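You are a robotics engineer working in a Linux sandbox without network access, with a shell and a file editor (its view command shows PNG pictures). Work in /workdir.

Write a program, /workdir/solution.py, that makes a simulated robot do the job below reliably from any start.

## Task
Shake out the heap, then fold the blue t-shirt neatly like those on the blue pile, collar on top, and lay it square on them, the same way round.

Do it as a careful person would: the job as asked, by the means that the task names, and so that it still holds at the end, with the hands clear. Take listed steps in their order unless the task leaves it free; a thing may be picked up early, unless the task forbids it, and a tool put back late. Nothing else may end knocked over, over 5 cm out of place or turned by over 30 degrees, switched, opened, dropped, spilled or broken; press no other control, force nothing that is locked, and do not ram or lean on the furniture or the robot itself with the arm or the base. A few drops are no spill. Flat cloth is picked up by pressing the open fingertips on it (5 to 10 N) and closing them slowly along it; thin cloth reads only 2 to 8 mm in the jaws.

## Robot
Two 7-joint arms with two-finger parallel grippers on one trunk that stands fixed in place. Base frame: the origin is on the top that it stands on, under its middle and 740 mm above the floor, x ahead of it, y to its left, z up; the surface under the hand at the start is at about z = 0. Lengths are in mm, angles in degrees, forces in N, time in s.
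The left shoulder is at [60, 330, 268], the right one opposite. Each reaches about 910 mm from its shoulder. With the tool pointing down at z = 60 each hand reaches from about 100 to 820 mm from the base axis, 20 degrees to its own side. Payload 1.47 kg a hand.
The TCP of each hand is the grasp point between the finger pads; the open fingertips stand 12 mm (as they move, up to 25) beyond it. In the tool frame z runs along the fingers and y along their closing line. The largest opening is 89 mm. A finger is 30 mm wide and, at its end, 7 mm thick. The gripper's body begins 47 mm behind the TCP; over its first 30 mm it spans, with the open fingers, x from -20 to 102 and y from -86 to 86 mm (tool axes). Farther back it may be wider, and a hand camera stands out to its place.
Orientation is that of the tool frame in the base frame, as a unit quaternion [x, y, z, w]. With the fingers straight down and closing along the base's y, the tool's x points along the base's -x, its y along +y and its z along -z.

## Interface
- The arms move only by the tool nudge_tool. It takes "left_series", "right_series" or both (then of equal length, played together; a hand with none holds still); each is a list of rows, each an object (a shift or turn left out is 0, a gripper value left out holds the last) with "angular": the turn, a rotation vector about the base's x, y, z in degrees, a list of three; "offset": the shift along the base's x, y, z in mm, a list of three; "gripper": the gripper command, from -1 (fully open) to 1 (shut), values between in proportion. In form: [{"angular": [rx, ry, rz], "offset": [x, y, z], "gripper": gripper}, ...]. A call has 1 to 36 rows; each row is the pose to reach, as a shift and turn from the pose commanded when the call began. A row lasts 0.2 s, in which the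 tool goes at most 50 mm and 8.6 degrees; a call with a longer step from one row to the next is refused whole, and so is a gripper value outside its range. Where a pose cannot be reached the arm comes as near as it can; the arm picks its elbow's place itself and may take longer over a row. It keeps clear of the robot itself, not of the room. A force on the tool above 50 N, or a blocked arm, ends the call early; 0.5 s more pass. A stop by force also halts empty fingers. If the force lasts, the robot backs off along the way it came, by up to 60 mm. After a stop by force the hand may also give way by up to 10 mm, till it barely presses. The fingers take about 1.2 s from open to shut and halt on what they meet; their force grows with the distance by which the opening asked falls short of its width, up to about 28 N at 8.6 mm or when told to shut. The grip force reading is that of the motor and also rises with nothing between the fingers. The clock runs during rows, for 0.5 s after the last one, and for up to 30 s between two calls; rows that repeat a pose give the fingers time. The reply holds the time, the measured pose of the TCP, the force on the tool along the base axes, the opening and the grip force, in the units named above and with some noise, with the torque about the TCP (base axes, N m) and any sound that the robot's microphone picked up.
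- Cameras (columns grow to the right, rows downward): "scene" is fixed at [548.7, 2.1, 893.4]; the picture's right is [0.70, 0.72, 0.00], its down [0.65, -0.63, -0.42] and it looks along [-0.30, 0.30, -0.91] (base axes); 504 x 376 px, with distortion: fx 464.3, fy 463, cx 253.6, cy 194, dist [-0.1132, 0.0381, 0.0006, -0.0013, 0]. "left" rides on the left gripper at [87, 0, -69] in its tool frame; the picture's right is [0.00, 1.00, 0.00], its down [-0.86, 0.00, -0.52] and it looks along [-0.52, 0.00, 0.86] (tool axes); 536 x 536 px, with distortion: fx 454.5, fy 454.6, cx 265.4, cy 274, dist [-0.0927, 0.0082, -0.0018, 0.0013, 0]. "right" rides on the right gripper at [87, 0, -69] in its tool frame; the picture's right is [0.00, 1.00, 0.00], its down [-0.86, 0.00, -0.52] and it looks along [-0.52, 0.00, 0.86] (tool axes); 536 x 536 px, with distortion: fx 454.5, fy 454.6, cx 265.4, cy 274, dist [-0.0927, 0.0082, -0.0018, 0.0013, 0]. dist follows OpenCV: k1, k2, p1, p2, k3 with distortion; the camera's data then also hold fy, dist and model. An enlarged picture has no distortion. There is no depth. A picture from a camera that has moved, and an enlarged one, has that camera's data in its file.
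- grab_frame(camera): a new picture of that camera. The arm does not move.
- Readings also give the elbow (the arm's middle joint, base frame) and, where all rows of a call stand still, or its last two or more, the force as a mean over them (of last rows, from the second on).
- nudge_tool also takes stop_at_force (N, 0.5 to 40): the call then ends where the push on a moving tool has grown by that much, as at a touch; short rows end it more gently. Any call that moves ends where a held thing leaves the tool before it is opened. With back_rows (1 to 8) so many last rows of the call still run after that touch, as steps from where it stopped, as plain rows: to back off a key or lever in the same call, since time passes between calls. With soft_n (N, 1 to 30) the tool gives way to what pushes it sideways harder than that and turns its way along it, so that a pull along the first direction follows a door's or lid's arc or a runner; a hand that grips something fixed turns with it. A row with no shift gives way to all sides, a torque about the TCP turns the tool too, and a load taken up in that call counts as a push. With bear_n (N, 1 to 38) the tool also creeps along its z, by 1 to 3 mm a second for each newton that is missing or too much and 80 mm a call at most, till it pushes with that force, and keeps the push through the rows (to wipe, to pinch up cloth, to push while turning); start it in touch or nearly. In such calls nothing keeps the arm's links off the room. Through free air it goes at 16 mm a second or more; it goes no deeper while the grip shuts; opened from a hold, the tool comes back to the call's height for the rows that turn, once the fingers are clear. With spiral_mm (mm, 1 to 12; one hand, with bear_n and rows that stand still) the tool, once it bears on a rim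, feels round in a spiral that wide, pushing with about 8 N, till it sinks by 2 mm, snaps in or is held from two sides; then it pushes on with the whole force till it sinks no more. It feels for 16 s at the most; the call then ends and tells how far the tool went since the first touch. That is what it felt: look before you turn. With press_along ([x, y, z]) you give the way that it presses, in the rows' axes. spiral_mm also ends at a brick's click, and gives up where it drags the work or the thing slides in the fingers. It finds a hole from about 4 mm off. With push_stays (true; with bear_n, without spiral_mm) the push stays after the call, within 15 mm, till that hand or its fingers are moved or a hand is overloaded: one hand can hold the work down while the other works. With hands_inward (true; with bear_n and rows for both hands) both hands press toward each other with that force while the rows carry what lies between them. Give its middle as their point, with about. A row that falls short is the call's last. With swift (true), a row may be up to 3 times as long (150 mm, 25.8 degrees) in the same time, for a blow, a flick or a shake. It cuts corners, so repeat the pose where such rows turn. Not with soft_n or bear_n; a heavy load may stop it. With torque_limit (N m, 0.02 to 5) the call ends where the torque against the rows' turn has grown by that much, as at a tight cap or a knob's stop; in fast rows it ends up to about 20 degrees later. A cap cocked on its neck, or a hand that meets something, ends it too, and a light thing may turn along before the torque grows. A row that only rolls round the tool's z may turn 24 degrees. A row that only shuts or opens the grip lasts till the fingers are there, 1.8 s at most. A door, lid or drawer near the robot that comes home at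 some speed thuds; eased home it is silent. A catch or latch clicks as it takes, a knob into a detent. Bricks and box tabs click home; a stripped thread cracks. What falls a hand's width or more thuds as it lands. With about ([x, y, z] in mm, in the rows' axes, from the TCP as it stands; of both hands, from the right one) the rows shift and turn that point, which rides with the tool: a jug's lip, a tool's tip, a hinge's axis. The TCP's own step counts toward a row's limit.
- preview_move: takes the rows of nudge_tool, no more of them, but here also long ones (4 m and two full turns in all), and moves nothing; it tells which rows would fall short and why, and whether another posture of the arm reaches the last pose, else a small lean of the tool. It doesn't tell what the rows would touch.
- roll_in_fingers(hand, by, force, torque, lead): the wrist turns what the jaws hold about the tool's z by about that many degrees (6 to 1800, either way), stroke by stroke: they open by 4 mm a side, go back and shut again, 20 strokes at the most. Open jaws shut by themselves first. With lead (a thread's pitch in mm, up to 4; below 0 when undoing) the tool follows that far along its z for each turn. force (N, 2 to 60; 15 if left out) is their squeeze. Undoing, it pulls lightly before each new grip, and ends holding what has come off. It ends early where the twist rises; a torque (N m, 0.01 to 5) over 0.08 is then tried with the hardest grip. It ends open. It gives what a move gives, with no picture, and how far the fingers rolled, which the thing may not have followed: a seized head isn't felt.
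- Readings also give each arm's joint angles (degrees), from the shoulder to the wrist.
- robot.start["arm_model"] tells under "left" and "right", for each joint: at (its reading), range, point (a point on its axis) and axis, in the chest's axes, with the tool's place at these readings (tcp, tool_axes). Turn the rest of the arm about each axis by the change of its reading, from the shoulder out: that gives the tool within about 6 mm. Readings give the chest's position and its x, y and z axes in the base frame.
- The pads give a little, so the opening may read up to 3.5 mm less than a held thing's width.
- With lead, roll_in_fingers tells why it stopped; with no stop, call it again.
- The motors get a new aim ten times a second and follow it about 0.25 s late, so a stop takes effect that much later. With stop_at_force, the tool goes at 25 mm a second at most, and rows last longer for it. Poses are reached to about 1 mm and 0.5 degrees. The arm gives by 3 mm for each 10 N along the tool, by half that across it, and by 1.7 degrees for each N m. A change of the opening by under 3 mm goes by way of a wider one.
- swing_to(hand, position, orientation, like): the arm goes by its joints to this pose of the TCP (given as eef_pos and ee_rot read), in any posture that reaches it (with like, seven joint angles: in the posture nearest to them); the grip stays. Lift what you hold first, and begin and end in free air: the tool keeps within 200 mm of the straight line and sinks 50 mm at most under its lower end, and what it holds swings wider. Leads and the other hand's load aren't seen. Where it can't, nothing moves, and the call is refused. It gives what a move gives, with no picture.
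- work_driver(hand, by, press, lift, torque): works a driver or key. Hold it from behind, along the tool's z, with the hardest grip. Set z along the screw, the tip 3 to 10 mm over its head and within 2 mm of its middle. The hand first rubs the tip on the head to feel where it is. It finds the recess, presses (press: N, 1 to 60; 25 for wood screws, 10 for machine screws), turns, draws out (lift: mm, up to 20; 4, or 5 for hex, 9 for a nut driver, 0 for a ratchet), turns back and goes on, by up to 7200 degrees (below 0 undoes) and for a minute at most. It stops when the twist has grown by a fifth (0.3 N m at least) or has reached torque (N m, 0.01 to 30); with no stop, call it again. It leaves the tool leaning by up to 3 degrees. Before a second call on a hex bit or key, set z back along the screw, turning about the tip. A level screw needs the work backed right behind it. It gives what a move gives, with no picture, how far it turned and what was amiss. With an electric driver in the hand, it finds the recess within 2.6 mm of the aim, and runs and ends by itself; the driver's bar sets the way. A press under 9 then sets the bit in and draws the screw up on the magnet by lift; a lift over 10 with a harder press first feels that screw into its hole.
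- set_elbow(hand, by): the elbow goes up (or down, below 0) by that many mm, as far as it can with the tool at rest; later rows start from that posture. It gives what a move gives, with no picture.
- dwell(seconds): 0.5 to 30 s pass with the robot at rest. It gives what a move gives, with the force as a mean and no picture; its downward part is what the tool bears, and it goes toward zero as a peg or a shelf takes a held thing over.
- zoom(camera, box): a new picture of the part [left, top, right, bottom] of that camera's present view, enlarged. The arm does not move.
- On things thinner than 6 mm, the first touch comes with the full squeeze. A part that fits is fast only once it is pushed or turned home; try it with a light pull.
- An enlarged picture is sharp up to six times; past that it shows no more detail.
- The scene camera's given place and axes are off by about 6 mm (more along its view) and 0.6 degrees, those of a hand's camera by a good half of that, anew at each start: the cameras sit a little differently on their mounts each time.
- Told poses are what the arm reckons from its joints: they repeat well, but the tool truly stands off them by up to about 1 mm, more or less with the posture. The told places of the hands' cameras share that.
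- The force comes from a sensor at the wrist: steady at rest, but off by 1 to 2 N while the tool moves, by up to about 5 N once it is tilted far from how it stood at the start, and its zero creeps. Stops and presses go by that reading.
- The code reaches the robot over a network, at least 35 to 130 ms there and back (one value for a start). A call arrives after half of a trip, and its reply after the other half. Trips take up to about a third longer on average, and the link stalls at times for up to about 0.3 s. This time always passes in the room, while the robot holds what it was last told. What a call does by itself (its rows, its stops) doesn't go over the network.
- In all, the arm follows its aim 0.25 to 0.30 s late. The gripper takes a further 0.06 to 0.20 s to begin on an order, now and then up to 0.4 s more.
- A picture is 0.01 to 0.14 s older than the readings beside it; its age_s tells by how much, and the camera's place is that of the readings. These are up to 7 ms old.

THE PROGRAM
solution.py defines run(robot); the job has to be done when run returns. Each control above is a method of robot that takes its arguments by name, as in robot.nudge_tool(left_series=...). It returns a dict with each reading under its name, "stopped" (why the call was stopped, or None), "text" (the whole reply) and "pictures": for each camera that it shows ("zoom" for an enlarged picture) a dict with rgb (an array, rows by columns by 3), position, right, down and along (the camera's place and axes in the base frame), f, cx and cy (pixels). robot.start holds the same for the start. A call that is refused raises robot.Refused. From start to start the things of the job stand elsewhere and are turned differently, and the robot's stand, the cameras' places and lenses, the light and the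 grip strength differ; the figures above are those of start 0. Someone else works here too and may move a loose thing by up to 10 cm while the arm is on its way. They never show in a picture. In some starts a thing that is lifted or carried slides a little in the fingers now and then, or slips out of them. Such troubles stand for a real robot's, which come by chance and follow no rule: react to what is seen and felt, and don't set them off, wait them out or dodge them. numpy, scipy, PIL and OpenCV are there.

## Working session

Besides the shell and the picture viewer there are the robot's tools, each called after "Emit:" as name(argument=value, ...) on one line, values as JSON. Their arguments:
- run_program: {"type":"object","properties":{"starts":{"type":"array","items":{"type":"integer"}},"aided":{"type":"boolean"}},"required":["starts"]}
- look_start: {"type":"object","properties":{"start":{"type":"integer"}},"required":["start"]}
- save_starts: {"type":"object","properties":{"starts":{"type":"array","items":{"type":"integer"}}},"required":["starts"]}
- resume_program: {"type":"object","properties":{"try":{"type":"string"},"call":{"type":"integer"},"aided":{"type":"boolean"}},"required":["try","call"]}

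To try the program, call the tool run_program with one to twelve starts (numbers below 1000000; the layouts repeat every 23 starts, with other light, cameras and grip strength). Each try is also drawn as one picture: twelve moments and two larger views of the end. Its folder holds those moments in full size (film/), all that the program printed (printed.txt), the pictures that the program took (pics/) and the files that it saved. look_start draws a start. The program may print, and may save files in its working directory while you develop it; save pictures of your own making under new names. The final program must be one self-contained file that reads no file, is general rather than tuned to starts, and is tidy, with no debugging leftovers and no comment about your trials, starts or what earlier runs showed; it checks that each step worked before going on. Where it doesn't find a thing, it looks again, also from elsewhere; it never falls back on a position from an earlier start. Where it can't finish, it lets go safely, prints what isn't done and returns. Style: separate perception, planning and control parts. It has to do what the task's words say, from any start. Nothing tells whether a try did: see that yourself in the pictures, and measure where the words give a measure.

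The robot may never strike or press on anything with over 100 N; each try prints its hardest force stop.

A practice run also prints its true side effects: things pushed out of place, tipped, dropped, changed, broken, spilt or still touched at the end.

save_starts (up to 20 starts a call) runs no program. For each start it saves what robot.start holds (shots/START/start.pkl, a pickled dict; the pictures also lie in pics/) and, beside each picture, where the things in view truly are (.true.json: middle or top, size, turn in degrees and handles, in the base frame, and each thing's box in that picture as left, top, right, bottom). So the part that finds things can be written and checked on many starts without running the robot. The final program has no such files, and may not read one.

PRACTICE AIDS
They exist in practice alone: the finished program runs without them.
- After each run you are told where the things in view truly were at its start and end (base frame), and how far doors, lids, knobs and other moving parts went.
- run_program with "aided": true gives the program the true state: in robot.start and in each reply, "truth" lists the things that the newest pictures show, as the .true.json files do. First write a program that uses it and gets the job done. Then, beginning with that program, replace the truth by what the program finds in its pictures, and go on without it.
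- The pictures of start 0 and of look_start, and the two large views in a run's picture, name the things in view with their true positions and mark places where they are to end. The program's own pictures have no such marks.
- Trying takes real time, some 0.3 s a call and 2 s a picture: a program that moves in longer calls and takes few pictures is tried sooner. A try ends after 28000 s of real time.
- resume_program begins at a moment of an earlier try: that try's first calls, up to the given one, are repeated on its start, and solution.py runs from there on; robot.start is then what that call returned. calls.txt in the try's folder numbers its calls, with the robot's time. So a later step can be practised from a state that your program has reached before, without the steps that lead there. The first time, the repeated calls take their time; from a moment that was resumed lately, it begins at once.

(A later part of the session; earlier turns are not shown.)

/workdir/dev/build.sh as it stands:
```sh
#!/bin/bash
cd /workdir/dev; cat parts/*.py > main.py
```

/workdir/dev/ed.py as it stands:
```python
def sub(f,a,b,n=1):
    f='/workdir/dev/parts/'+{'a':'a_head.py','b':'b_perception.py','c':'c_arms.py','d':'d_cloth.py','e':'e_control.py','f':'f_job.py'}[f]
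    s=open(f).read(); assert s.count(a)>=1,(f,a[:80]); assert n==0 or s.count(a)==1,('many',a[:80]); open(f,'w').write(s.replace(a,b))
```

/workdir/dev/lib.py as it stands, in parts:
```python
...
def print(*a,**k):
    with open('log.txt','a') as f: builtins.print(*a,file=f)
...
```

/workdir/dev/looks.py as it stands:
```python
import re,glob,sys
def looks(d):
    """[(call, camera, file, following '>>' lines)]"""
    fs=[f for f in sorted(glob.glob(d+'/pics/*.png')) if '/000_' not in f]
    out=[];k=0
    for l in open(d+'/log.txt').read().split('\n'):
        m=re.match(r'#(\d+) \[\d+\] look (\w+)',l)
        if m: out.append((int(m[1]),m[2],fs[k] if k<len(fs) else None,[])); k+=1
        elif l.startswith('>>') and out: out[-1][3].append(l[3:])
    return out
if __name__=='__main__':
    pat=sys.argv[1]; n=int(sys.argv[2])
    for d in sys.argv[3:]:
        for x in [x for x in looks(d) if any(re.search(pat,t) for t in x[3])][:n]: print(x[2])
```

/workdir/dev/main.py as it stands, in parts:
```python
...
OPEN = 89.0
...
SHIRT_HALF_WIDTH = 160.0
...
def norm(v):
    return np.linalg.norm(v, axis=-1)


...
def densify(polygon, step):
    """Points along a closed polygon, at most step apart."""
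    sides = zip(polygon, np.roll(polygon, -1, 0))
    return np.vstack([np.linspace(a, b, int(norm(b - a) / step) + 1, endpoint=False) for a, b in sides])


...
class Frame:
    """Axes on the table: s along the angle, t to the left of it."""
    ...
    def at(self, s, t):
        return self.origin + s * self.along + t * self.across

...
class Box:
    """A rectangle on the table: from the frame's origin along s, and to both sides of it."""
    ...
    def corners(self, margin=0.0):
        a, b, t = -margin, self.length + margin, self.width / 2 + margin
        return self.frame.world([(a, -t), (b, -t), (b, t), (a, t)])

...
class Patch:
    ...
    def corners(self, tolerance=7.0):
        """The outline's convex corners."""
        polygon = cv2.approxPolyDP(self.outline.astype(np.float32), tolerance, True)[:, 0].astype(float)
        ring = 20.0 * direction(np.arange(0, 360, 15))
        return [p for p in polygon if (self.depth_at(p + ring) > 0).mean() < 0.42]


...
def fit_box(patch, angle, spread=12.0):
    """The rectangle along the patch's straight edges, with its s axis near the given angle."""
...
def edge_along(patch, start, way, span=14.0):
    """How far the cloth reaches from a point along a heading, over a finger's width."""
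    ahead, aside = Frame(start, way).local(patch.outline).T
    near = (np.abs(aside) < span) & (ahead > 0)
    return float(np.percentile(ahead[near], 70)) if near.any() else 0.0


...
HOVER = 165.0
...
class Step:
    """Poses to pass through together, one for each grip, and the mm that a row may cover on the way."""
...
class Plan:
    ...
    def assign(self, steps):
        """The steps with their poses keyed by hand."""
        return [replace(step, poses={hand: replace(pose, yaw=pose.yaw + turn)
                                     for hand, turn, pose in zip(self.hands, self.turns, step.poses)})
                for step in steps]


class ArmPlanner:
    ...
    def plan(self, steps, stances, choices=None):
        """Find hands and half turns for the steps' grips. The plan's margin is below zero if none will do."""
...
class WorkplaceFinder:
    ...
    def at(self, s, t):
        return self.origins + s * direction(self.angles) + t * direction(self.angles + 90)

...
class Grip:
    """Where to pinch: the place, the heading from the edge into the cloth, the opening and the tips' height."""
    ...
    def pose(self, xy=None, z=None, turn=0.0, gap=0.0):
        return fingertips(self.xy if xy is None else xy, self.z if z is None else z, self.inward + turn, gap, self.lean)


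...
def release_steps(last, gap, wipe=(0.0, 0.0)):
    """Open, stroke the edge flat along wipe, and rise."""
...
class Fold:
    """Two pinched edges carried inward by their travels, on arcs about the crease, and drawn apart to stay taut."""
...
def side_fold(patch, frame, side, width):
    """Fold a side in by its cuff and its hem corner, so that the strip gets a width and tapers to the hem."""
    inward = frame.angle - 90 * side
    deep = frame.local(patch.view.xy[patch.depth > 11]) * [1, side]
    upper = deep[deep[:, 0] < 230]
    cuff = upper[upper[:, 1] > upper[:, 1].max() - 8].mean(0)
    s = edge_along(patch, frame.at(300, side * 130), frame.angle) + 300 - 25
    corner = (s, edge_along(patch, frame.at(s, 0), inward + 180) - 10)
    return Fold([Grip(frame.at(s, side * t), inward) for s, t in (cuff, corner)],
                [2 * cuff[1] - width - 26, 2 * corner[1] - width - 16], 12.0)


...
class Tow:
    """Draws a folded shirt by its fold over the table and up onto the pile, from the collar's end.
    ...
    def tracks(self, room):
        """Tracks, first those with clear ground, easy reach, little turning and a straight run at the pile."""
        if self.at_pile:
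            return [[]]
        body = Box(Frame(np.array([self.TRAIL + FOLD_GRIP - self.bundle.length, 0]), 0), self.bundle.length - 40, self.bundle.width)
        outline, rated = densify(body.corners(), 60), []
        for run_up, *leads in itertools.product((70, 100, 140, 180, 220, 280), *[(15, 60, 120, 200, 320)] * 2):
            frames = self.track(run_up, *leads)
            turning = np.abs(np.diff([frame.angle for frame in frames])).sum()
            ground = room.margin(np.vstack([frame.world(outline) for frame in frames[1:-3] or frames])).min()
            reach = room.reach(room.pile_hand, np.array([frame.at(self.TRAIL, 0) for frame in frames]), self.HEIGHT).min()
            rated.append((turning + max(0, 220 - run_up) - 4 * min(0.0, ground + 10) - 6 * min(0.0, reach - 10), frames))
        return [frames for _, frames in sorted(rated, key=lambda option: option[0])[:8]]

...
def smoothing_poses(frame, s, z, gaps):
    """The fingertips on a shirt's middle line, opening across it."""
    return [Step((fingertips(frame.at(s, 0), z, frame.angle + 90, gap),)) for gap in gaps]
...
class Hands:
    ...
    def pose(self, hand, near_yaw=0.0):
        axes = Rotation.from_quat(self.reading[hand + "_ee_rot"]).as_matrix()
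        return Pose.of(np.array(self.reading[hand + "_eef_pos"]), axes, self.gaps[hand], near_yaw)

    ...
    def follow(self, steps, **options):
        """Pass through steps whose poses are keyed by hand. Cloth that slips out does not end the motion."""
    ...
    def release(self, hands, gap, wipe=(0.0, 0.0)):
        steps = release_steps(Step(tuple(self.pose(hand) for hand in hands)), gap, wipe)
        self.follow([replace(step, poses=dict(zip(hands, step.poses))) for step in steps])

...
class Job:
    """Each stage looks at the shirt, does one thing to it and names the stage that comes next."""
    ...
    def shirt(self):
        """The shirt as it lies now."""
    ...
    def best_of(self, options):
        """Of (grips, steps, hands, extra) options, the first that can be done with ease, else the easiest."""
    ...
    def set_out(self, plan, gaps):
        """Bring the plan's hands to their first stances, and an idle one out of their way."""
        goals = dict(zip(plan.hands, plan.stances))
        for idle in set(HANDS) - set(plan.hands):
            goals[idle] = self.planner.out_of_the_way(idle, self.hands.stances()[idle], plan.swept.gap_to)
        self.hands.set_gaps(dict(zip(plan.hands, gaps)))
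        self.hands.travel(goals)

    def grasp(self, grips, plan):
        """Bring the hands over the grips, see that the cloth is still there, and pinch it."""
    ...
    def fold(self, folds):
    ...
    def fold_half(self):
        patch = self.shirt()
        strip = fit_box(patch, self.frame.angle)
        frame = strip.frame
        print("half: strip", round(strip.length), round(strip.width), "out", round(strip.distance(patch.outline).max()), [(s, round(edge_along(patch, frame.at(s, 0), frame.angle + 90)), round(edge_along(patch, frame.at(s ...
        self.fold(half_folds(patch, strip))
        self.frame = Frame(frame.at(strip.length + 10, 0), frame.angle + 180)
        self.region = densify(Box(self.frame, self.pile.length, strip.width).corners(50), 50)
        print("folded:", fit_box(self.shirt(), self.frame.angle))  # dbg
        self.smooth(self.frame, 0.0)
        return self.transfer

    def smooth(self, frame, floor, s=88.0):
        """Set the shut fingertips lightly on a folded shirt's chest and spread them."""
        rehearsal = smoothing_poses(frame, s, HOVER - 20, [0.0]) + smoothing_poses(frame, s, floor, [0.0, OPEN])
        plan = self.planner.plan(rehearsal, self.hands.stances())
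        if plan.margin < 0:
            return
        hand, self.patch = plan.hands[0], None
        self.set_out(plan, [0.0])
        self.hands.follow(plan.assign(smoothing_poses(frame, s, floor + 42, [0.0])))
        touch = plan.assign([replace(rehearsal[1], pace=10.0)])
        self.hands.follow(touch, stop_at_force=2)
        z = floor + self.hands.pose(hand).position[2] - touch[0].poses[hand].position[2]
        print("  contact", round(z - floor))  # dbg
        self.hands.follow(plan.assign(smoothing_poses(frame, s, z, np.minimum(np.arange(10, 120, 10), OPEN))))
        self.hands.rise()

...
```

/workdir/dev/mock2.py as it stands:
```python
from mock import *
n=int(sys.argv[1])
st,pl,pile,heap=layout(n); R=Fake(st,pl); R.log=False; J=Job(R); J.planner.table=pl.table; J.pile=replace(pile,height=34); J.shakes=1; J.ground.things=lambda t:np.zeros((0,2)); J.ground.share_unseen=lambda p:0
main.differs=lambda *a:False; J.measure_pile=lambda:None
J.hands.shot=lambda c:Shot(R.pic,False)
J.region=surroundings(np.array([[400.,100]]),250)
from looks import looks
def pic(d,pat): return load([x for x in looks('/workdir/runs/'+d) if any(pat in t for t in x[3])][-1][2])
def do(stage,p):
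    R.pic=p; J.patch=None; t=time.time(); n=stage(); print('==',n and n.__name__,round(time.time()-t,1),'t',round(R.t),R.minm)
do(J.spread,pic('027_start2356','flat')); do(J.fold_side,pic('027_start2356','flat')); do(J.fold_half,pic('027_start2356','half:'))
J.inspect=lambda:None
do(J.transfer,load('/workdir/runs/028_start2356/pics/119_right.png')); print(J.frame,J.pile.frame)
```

```bash
cd /workdir/dev; python3 - <<'E'
from ed import sub
sub('d','''    return Fold([Grip(frame.at(s, side * t), inward) for s, t in (cuff, corner)],
                [2 * cuff[1] - width - 26, 2 * corner[1] - width - 16], 12.0)
''','''    rumpled = np.interp(cuff[1], (170, 225), (24, 0))
    return Fold([Grip(frame.at(s, side * t), inward) for s, t in (cuff, corner)],
                [2 * cuff[1] + rumpled - width - 26, corner[1] + SHIRT_HALF_WIDTH - width - 23], 12.0)
''')
sub('d','''            rated.append((turning + max(0, 220 - run_up) - 4 * min(0.0, ground + 10) - 6 * min(0.0, reach - 10), frames))''',
'''            rated.append((twisting + 0.3 * turns.sum() + 0.6 * max(0, 180 - run_up) - 4 * min(0.0, ground + 10) - 6 * min(0.0, reach - 10), frames))''')
sub('d','''            turning = np.abs(np.diff([frame.angle for frame in frames])).sum()
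''','''            turns = np.abs(np.diff([frame.angle for frame in frames]))
            twisting = np.maximum(0, turns - 0.6 * norm(np.diff([frame.origin for frame in frames], axis=0))).sum()
''')
sub('d','*[(15, 60, 120, 200, 320)] * 2','*[(15, 60, 110, 160, 220, 320)] * 2')
sub('f','''        self.smooth(self.frame, 0.0)
''','')
sub('f','''        rehearsal = smoothing_poses(frame, s, HOVER - 20, [0.0]) + smoothing_poses(frame, s, floor, [0.0, OPEN])''','''        rehearsal = smoothing_poses(frame, s, HOVER - 20, [50.0]) + smoothing_poses(frame, s, floor, [50.0, OPEN])''')
sub('f','self.set_out(plan, [0.0])','self.set_out(plan, [50.0])')
sub('f','floor + 42, [0.0]','floor + 42, [50.0]')
sub('f','np.minimum(np.arange(10, 120, 10), OPEN)','[56, 62, 68, 74, 80, 80, 80]')
sub('f','''        print("folded:", fit_box(self.shirt(), self.frame.angle))  # dbg
''','')
E
./build.sh; python3 towtest.py 0 4 8 17 19 22; cat > variant.py <<'E'
import numpy as np
class Stop(BaseException): pass
def apply(m,run,start,log):
    from main import Grip,Fold,Frame,Box,Step,edge_along,densify,fit_box,Setback,release_steps,direction,replace
    m.Job.ROUNDS=12
    F,T=start%3,start%2
    log('variant',F,T)
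    m.Tow.HEIGHT=(25.0,70.0)[T]
    def shoulders(gap,inside,landing=24.0,extra=0):
        def folds(patch,frame,width,total):
            for lean in (11,17):
                t=min(72.0,width/2-13)
                starts=[100-edge_along(patch,frame.at(100,side*t),frame.angle+180,6)+inside for side in(1,-1)]
                grips=[Grip(frame.at(s,side*t),frame.angle,gap,8.0,-side*lean*frame.across) for s,side in zip(starts,(1,-1))]
                yield Fold(grips,[total-2*s+extra for s in starts],landing,tension=6.0)
        return folds
    if F==0:
        m.half_folds=lambda patch,strip:shoulders(50.0,17)(patch,strip.frame,strip.width,strip.length); return
    def fold_half(self):
        patch=self.shirt(); strip=fit_box(patch,self.frame.angle); frame=strip.frame
        m.print("half: strip",round(strip.length),round(strip.width),"out",0,[(s,round(edge_along(patch,frame.at(s,0),frame.angle+90)),round(edge_along(patch,frame.at(s,0),frame.angle-90))) for s in(60,130,200,300,400)])
        length=self.pile.length+6
        def folds():
            for lean in(12,18,24):
                ts=[side*min(72,edge_along(patch,frame.at(405,0),frame.angle+90*side)-12) for side in(1,-1)]
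                ends=[300+edge_along(patch,frame.at(300,0.9*t),frame.angle)-8 for t in ts]
                grips=[Grip(frame.at(s,t),frame.angle+180,z=7.0,lean=-np.sign(t)*lean*frame.across) for s,t in zip(ends,ts)]
                yield Fold(grips,[2*(s-length)-30 for s in ends],24.0,tension=2.0)
        self.fold(folds())
        self.region=densify(Box(frame,length,strip.width).corners(50),50)
        patch=self.shirt(); b=fit_box(patch,frame.angle); frame=b.frame; m.print('folded:',round(b.length),round(b.width))
        if F==1:
            self.fold(shoulders(48.0,16,16.0,-12)(patch,frame,b.width,2*b.length))
            self.frame=Frame(frame.at(2*b.length,0),frame.angle+180)
        else:
            L=b.length
            def options():
                for far in(400,370):
                  for lean in(11,17):
                    t=min(72.0,b.width/2-14)
                    grips=[Grip(frame.at(L-13,side*t),frame.angle+180,42.0,9.0,-side*lean*frame.across) for side in(1,-1)]
                    path=[(L+10,90),(L+70,L-20),(far,L+22),(far,L+22),(far-15,L-5),(far-80,L-45),(far-150,90),(far-200,35),(far-215,14)]
                    steps=[Step(tuple(g.pose(frame.at(s,side*(t+3)),z) for g,side in zip(grips,(1,-1))),40.0) for s,z in path]
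                    yield grips,steps+release_steps(steps[-1],35.0),None,(steps,far)
            found=self.best_of(options())
            if found is None: raise Stop
            grips,plan,(steps,far)=found
            self.grasp(grips,plan); self.hands.follow(plan.assign(steps)); self.hands.release(plan.hands,35.0)
            self.frame=Frame(frame.at(far-228+L,0),frame.angle+180)
        self.region=densify(Box(self.frame,self.pile.length,strip.width).corners(50),50)
        return self.transfer
    m.Job.fold_half=fold_half
E
sed -i 's/^from looks import looks/import variant; variant.apply(main,0,int(sys.argv[2]),print)\nfrom looks import looks/' mock2.py; sed -i 's/^J.inspect=lambda:None/J.inspect=lambda:None/' mock2.py
cat >> variant.py <<'E'
E
python3 - <<'E'
s=open('/workdir/dev/mock2.py').read()
s=s.replace("do(J.fold_half,pic('027_start2356','half:'))","""
of=J.fold
def f(x):
    of(x); R.pic=pic('027_start2356','transfer:')
J.fold=f
do(J.fold_half,pic('027_start2356','half:'))""").replace("'flat')); \n","'flat'))\n")
open('/workdir/dev/mock2.py','w').write(s)
E
for v in 0 1 2; do python3 mock2.py 10 $v 2>&1 | tail -n +9 | cut -c1-120; done
```

```text
== fold_side 0.6 t 21 12.41199182998588
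half: strip 444 179 out 4 [(60, 89, 91), (130, 90, 89), (200, 89, 88), (300, 88, 89), (400, 86, 89)]
  plan ('left', 'right') (0, 0) 17
pinch {'left': 4, 'right': 4}
== transfer 0.7 t 42 12.41199182998588
transfer: bundle 221 187 out 4 emblem [124.  -5.] 6308
  plan ('left',) (0,) 62
pinch {'left': 4}
  contact 0
== <lambda> 1.3 t 76 12.41199182998588
Frame(origin=array([435.54588322, 384.18343349]), angle=np.float64(136.0)) Frame(origin=array([433.68869844, 385.9768959
== fold_side 0.7 t 21 12.41199182998588
Traceback (most recent call last):
  File "/workdir/dev/mock2.py", line 17, in <module>
    do(J.fold_half,pic('027_start2356','half:'))
    ~~^^^^^^^^^^^^^^^^^^^^^^^^^^^^^^^^^^^^^^^^^^
  File "/workdir/dev/mock2.py", line 11, in do
    R.pic=p; J.patch=None; t=time.time(); n=stage(); print('==',n and n.__name__,round(time.time()-t,1),'t',round(R.t),R
                                            ~~~~~^^
  File "/workdir/dev/variant.py", line 21, in fold_half
    m.print("half: strip",round(strip.length),round(strip.width),"out",0,[(s,round(edge_along(patch,frame.at(s,0),frame.
    ^^^^^^^
AttributeError: module 'main' has no attribute 'print'
== fold_side 0.7 t 21 12.41199182998588
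Traceback (most recent call last):
  File "/workdir/dev/mock2.py", line 17, in <module>
    do(J.fold_half,pic('027_start2356','half:'))
    ~~^^^^^^^^^^^^^^^^^^^^^^^^^^^^^^^^^^^^^^^^^^
  File "/workdir/dev/mock2.py", line 11, in do
    R.pic=p; J.patch=None; t=time.time(); n=stage(); print('==',n and n.__name__,round(time.time()-t,1),'t',round(R.t),R
                                            ~~~~~^^
  File "/workdir/dev/variant.py", line 21, in fold_half
    m.print("half: strip",round(strip.length),round(strip.width),"out",0,[(s,round(edge_along(patch,frame.at(s,0),frame.
    ^^^^^^^
AttributeError: module 'main' has no attribute 'print'Traceback (most recent call last):
  File "/workdir/dev/towtest.py", line 8, in <module>
    for steps in tow.options(room):
                 ^^^^^^^^^^^
AttributeError: 'Tow' object has no attribute 'options'
```

View /workdir/view/a.png

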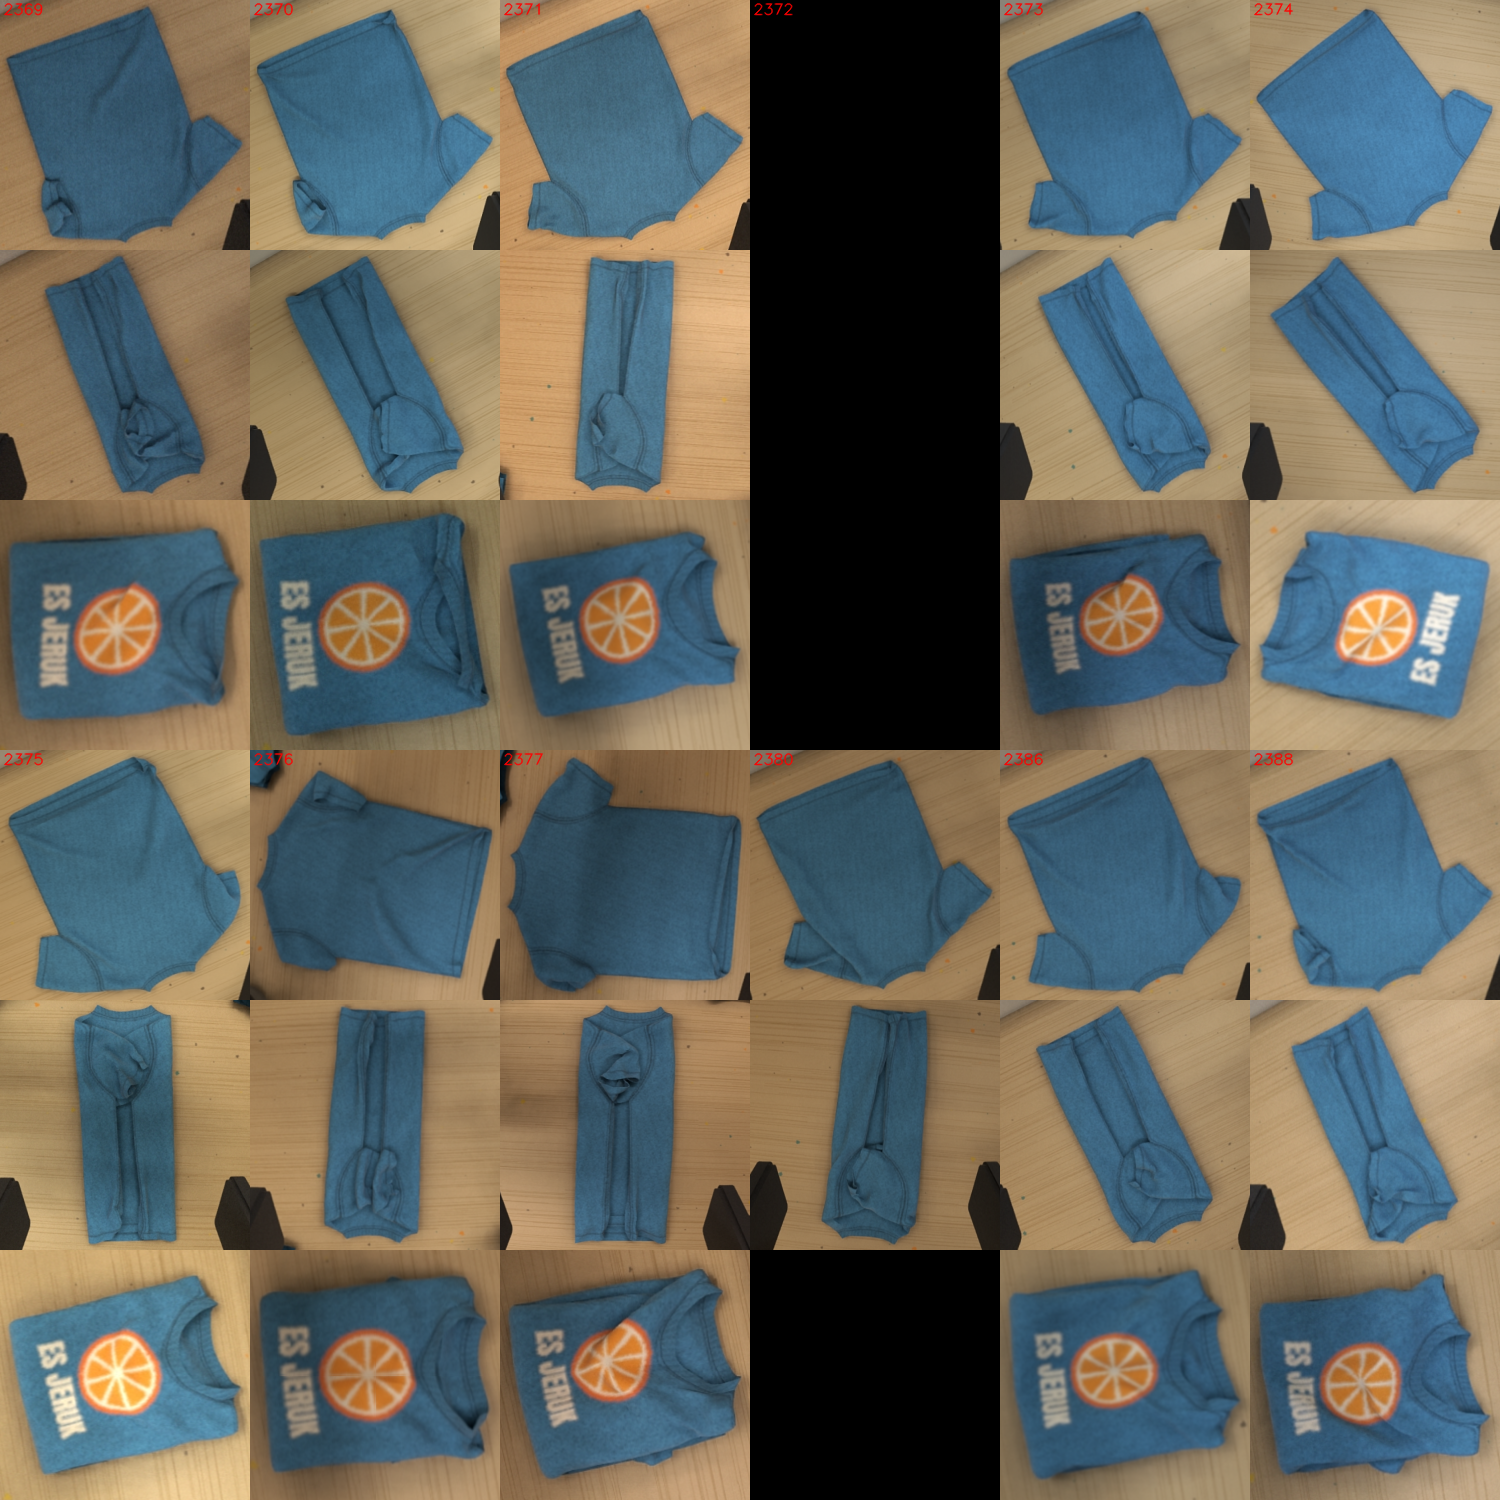

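```bash
cd /workdir/dev; ls; wc -l parts/*; cat variant.py; cat build.sh; cat ../solution.py
```

```text
__pycache__
build.sh
creases.py
ctl.py
devrun.py
drawlay.py
e1.py
e2.py
e3.py
e4.py
ed.py
exp.py
fitik.py
geo.py
kin.py
last.py
layouts.py
lib.py
looks.py
main.py
mock.py
mock2.py
mont.py
ov.py
parts
parts_flip
rep.py
sheet.py
sheet2.py
t_col.py
t_flat.py
t_h.py
t_heap.py
t_m.py
t_mast.py
t_p2.py
t_pile.py
t_table.py
t_wall.py
towtest.py
variant.py
  191 parts/a_head.py
  308 parts/b_perception.py
  272 parts/c_arms.py
  280 parts/d_cloth.py
  150 parts/e_control.py
  405 parts/f_job.py
 1606 total
import numpy as np
class Stop(BaseException): pass
def apply(m,run,start,log):
    from main import Grip,Fold,Frame,Box,Step,edge_along,densify,fit_box,Setback,release_steps,direction,replace
    m.Job.ROUNDS=12
    F,T=start%3,start%2
    log('variant',F,T)
    m.Tow.HEIGHT=(25.0,70.0)[T]
    def shoulders(gap,inside,landing=24.0,extra=0):
        def folds(patch,frame,width,total):
            for lean in (11,17):
                t=min(72.0,width/2-13)
                starts=[100-edge_along(patch,frame.at(100,side*t),frame.angle+180,6)+inside for side in(1,-1)]
                grips=[Grip(frame.at(s,side*t),frame.angle,gap,8.0,-side*lean*frame.across) for s,side in zip(starts,(1,-1))]
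                yield Fold(grips,[total-2*s+extra for s in starts],landing,tension=6.0)
        return folds
    if F==0:
        m.half_folds=lambda patch,strip:shoulders(50.0,17)(patch,strip.frame,strip.width,strip.length); return
    def fold_half(self):
        patch=self.shirt(); strip=fit_box(patch,self.frame.angle); frame=strip.frame
        m.print("half: strip",round(strip.length),round(strip.width),"out",0,[(s,round(edge_along(patch,frame.at(s,0),frame.angle+90)),round(edge_along(patch,frame.at(s,0),frame.angle-90))) for s in(60,130,200,300,400)])
        length=self.pile.length+6
        def folds():
            for lean in(12,18,24):
                ts=[side*min(72,edge_along(patch,frame.at(405,0),frame.angle+90*side)-12) for side in(1,-1)]
                ends=[300+edge_along(patch,frame.at(300,0.9*t),frame.angle)-8 for t in ts]
                grips=[Grip(frame.at(s,t),frame.angle+180,z=7.0,lean=-np.sign(t)*lean*frame.across) for s,t in zip(ends,ts)]
                yield Fold(grips,[2*(s-length)-30 for s in ends],24.0,tension=2.0)
        self.fold(folds())
        self.region=densify(Box(frame,length,strip.width).corners(50),50)
        patch=self.shirt(); b=fit_box(patch,frame.angle); frame=b.frame; m.print('folded:',round(b.length),round(b.width))
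        if F==1:
            self.fold(shoulders(48.0,16,16.0,-12)(patch,frame,b.width,2*b.length))
            self.frame=Frame(frame.at(2*b.length,0),frame.angle+180)
        else:
            L=b.length
            def options():
                for far in(400,370):
                  for lean in(11,17):
                    t=min(72.0,b.width/2-14)
                    grips=[Grip(frame.at(L-13,side*t),frame.angle+180,42.0,9.0,-side*lean*frame.across) for side in(1,-1)]
                    path=[(L+10,90),(L+70,L-20),(far,L+22),(far,L+22),(far-15,L-5),(far-80,L-45),(far-150,90),(far-200,35),(far-215,14)]
                    steps=[Step(tuple(g.pose(frame.at(s,side*(t+3)),z) for g,side in zip(grips,(1,-1))),40.0) for s,z in path]
                    yield grips,steps+release_steps(steps[-1],35.0),None,(steps,far)
            found=self.best_of(options())
            if found is None: raise Stop
            grips,plan,(steps,far)=found
            self.grasp(grips,plan); self.hands.follow(plan.assign(steps)); self.hands.release(plan.hands,35.0)
            self.frame=Frame(frame.at(far-228+L,0),frame.angle+180)
        self.region=densify(Box(self.frame,self.pile.length,strip.width).corners(50),50)
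        return self.transfer
    m.Job.fold_half=fold_half
#!/bin/bash
cd /workdir/dev; cat parts/*.py > main.py
import sys; sys.path.insert(0,'/workdir/dev')
from devrun import run
```

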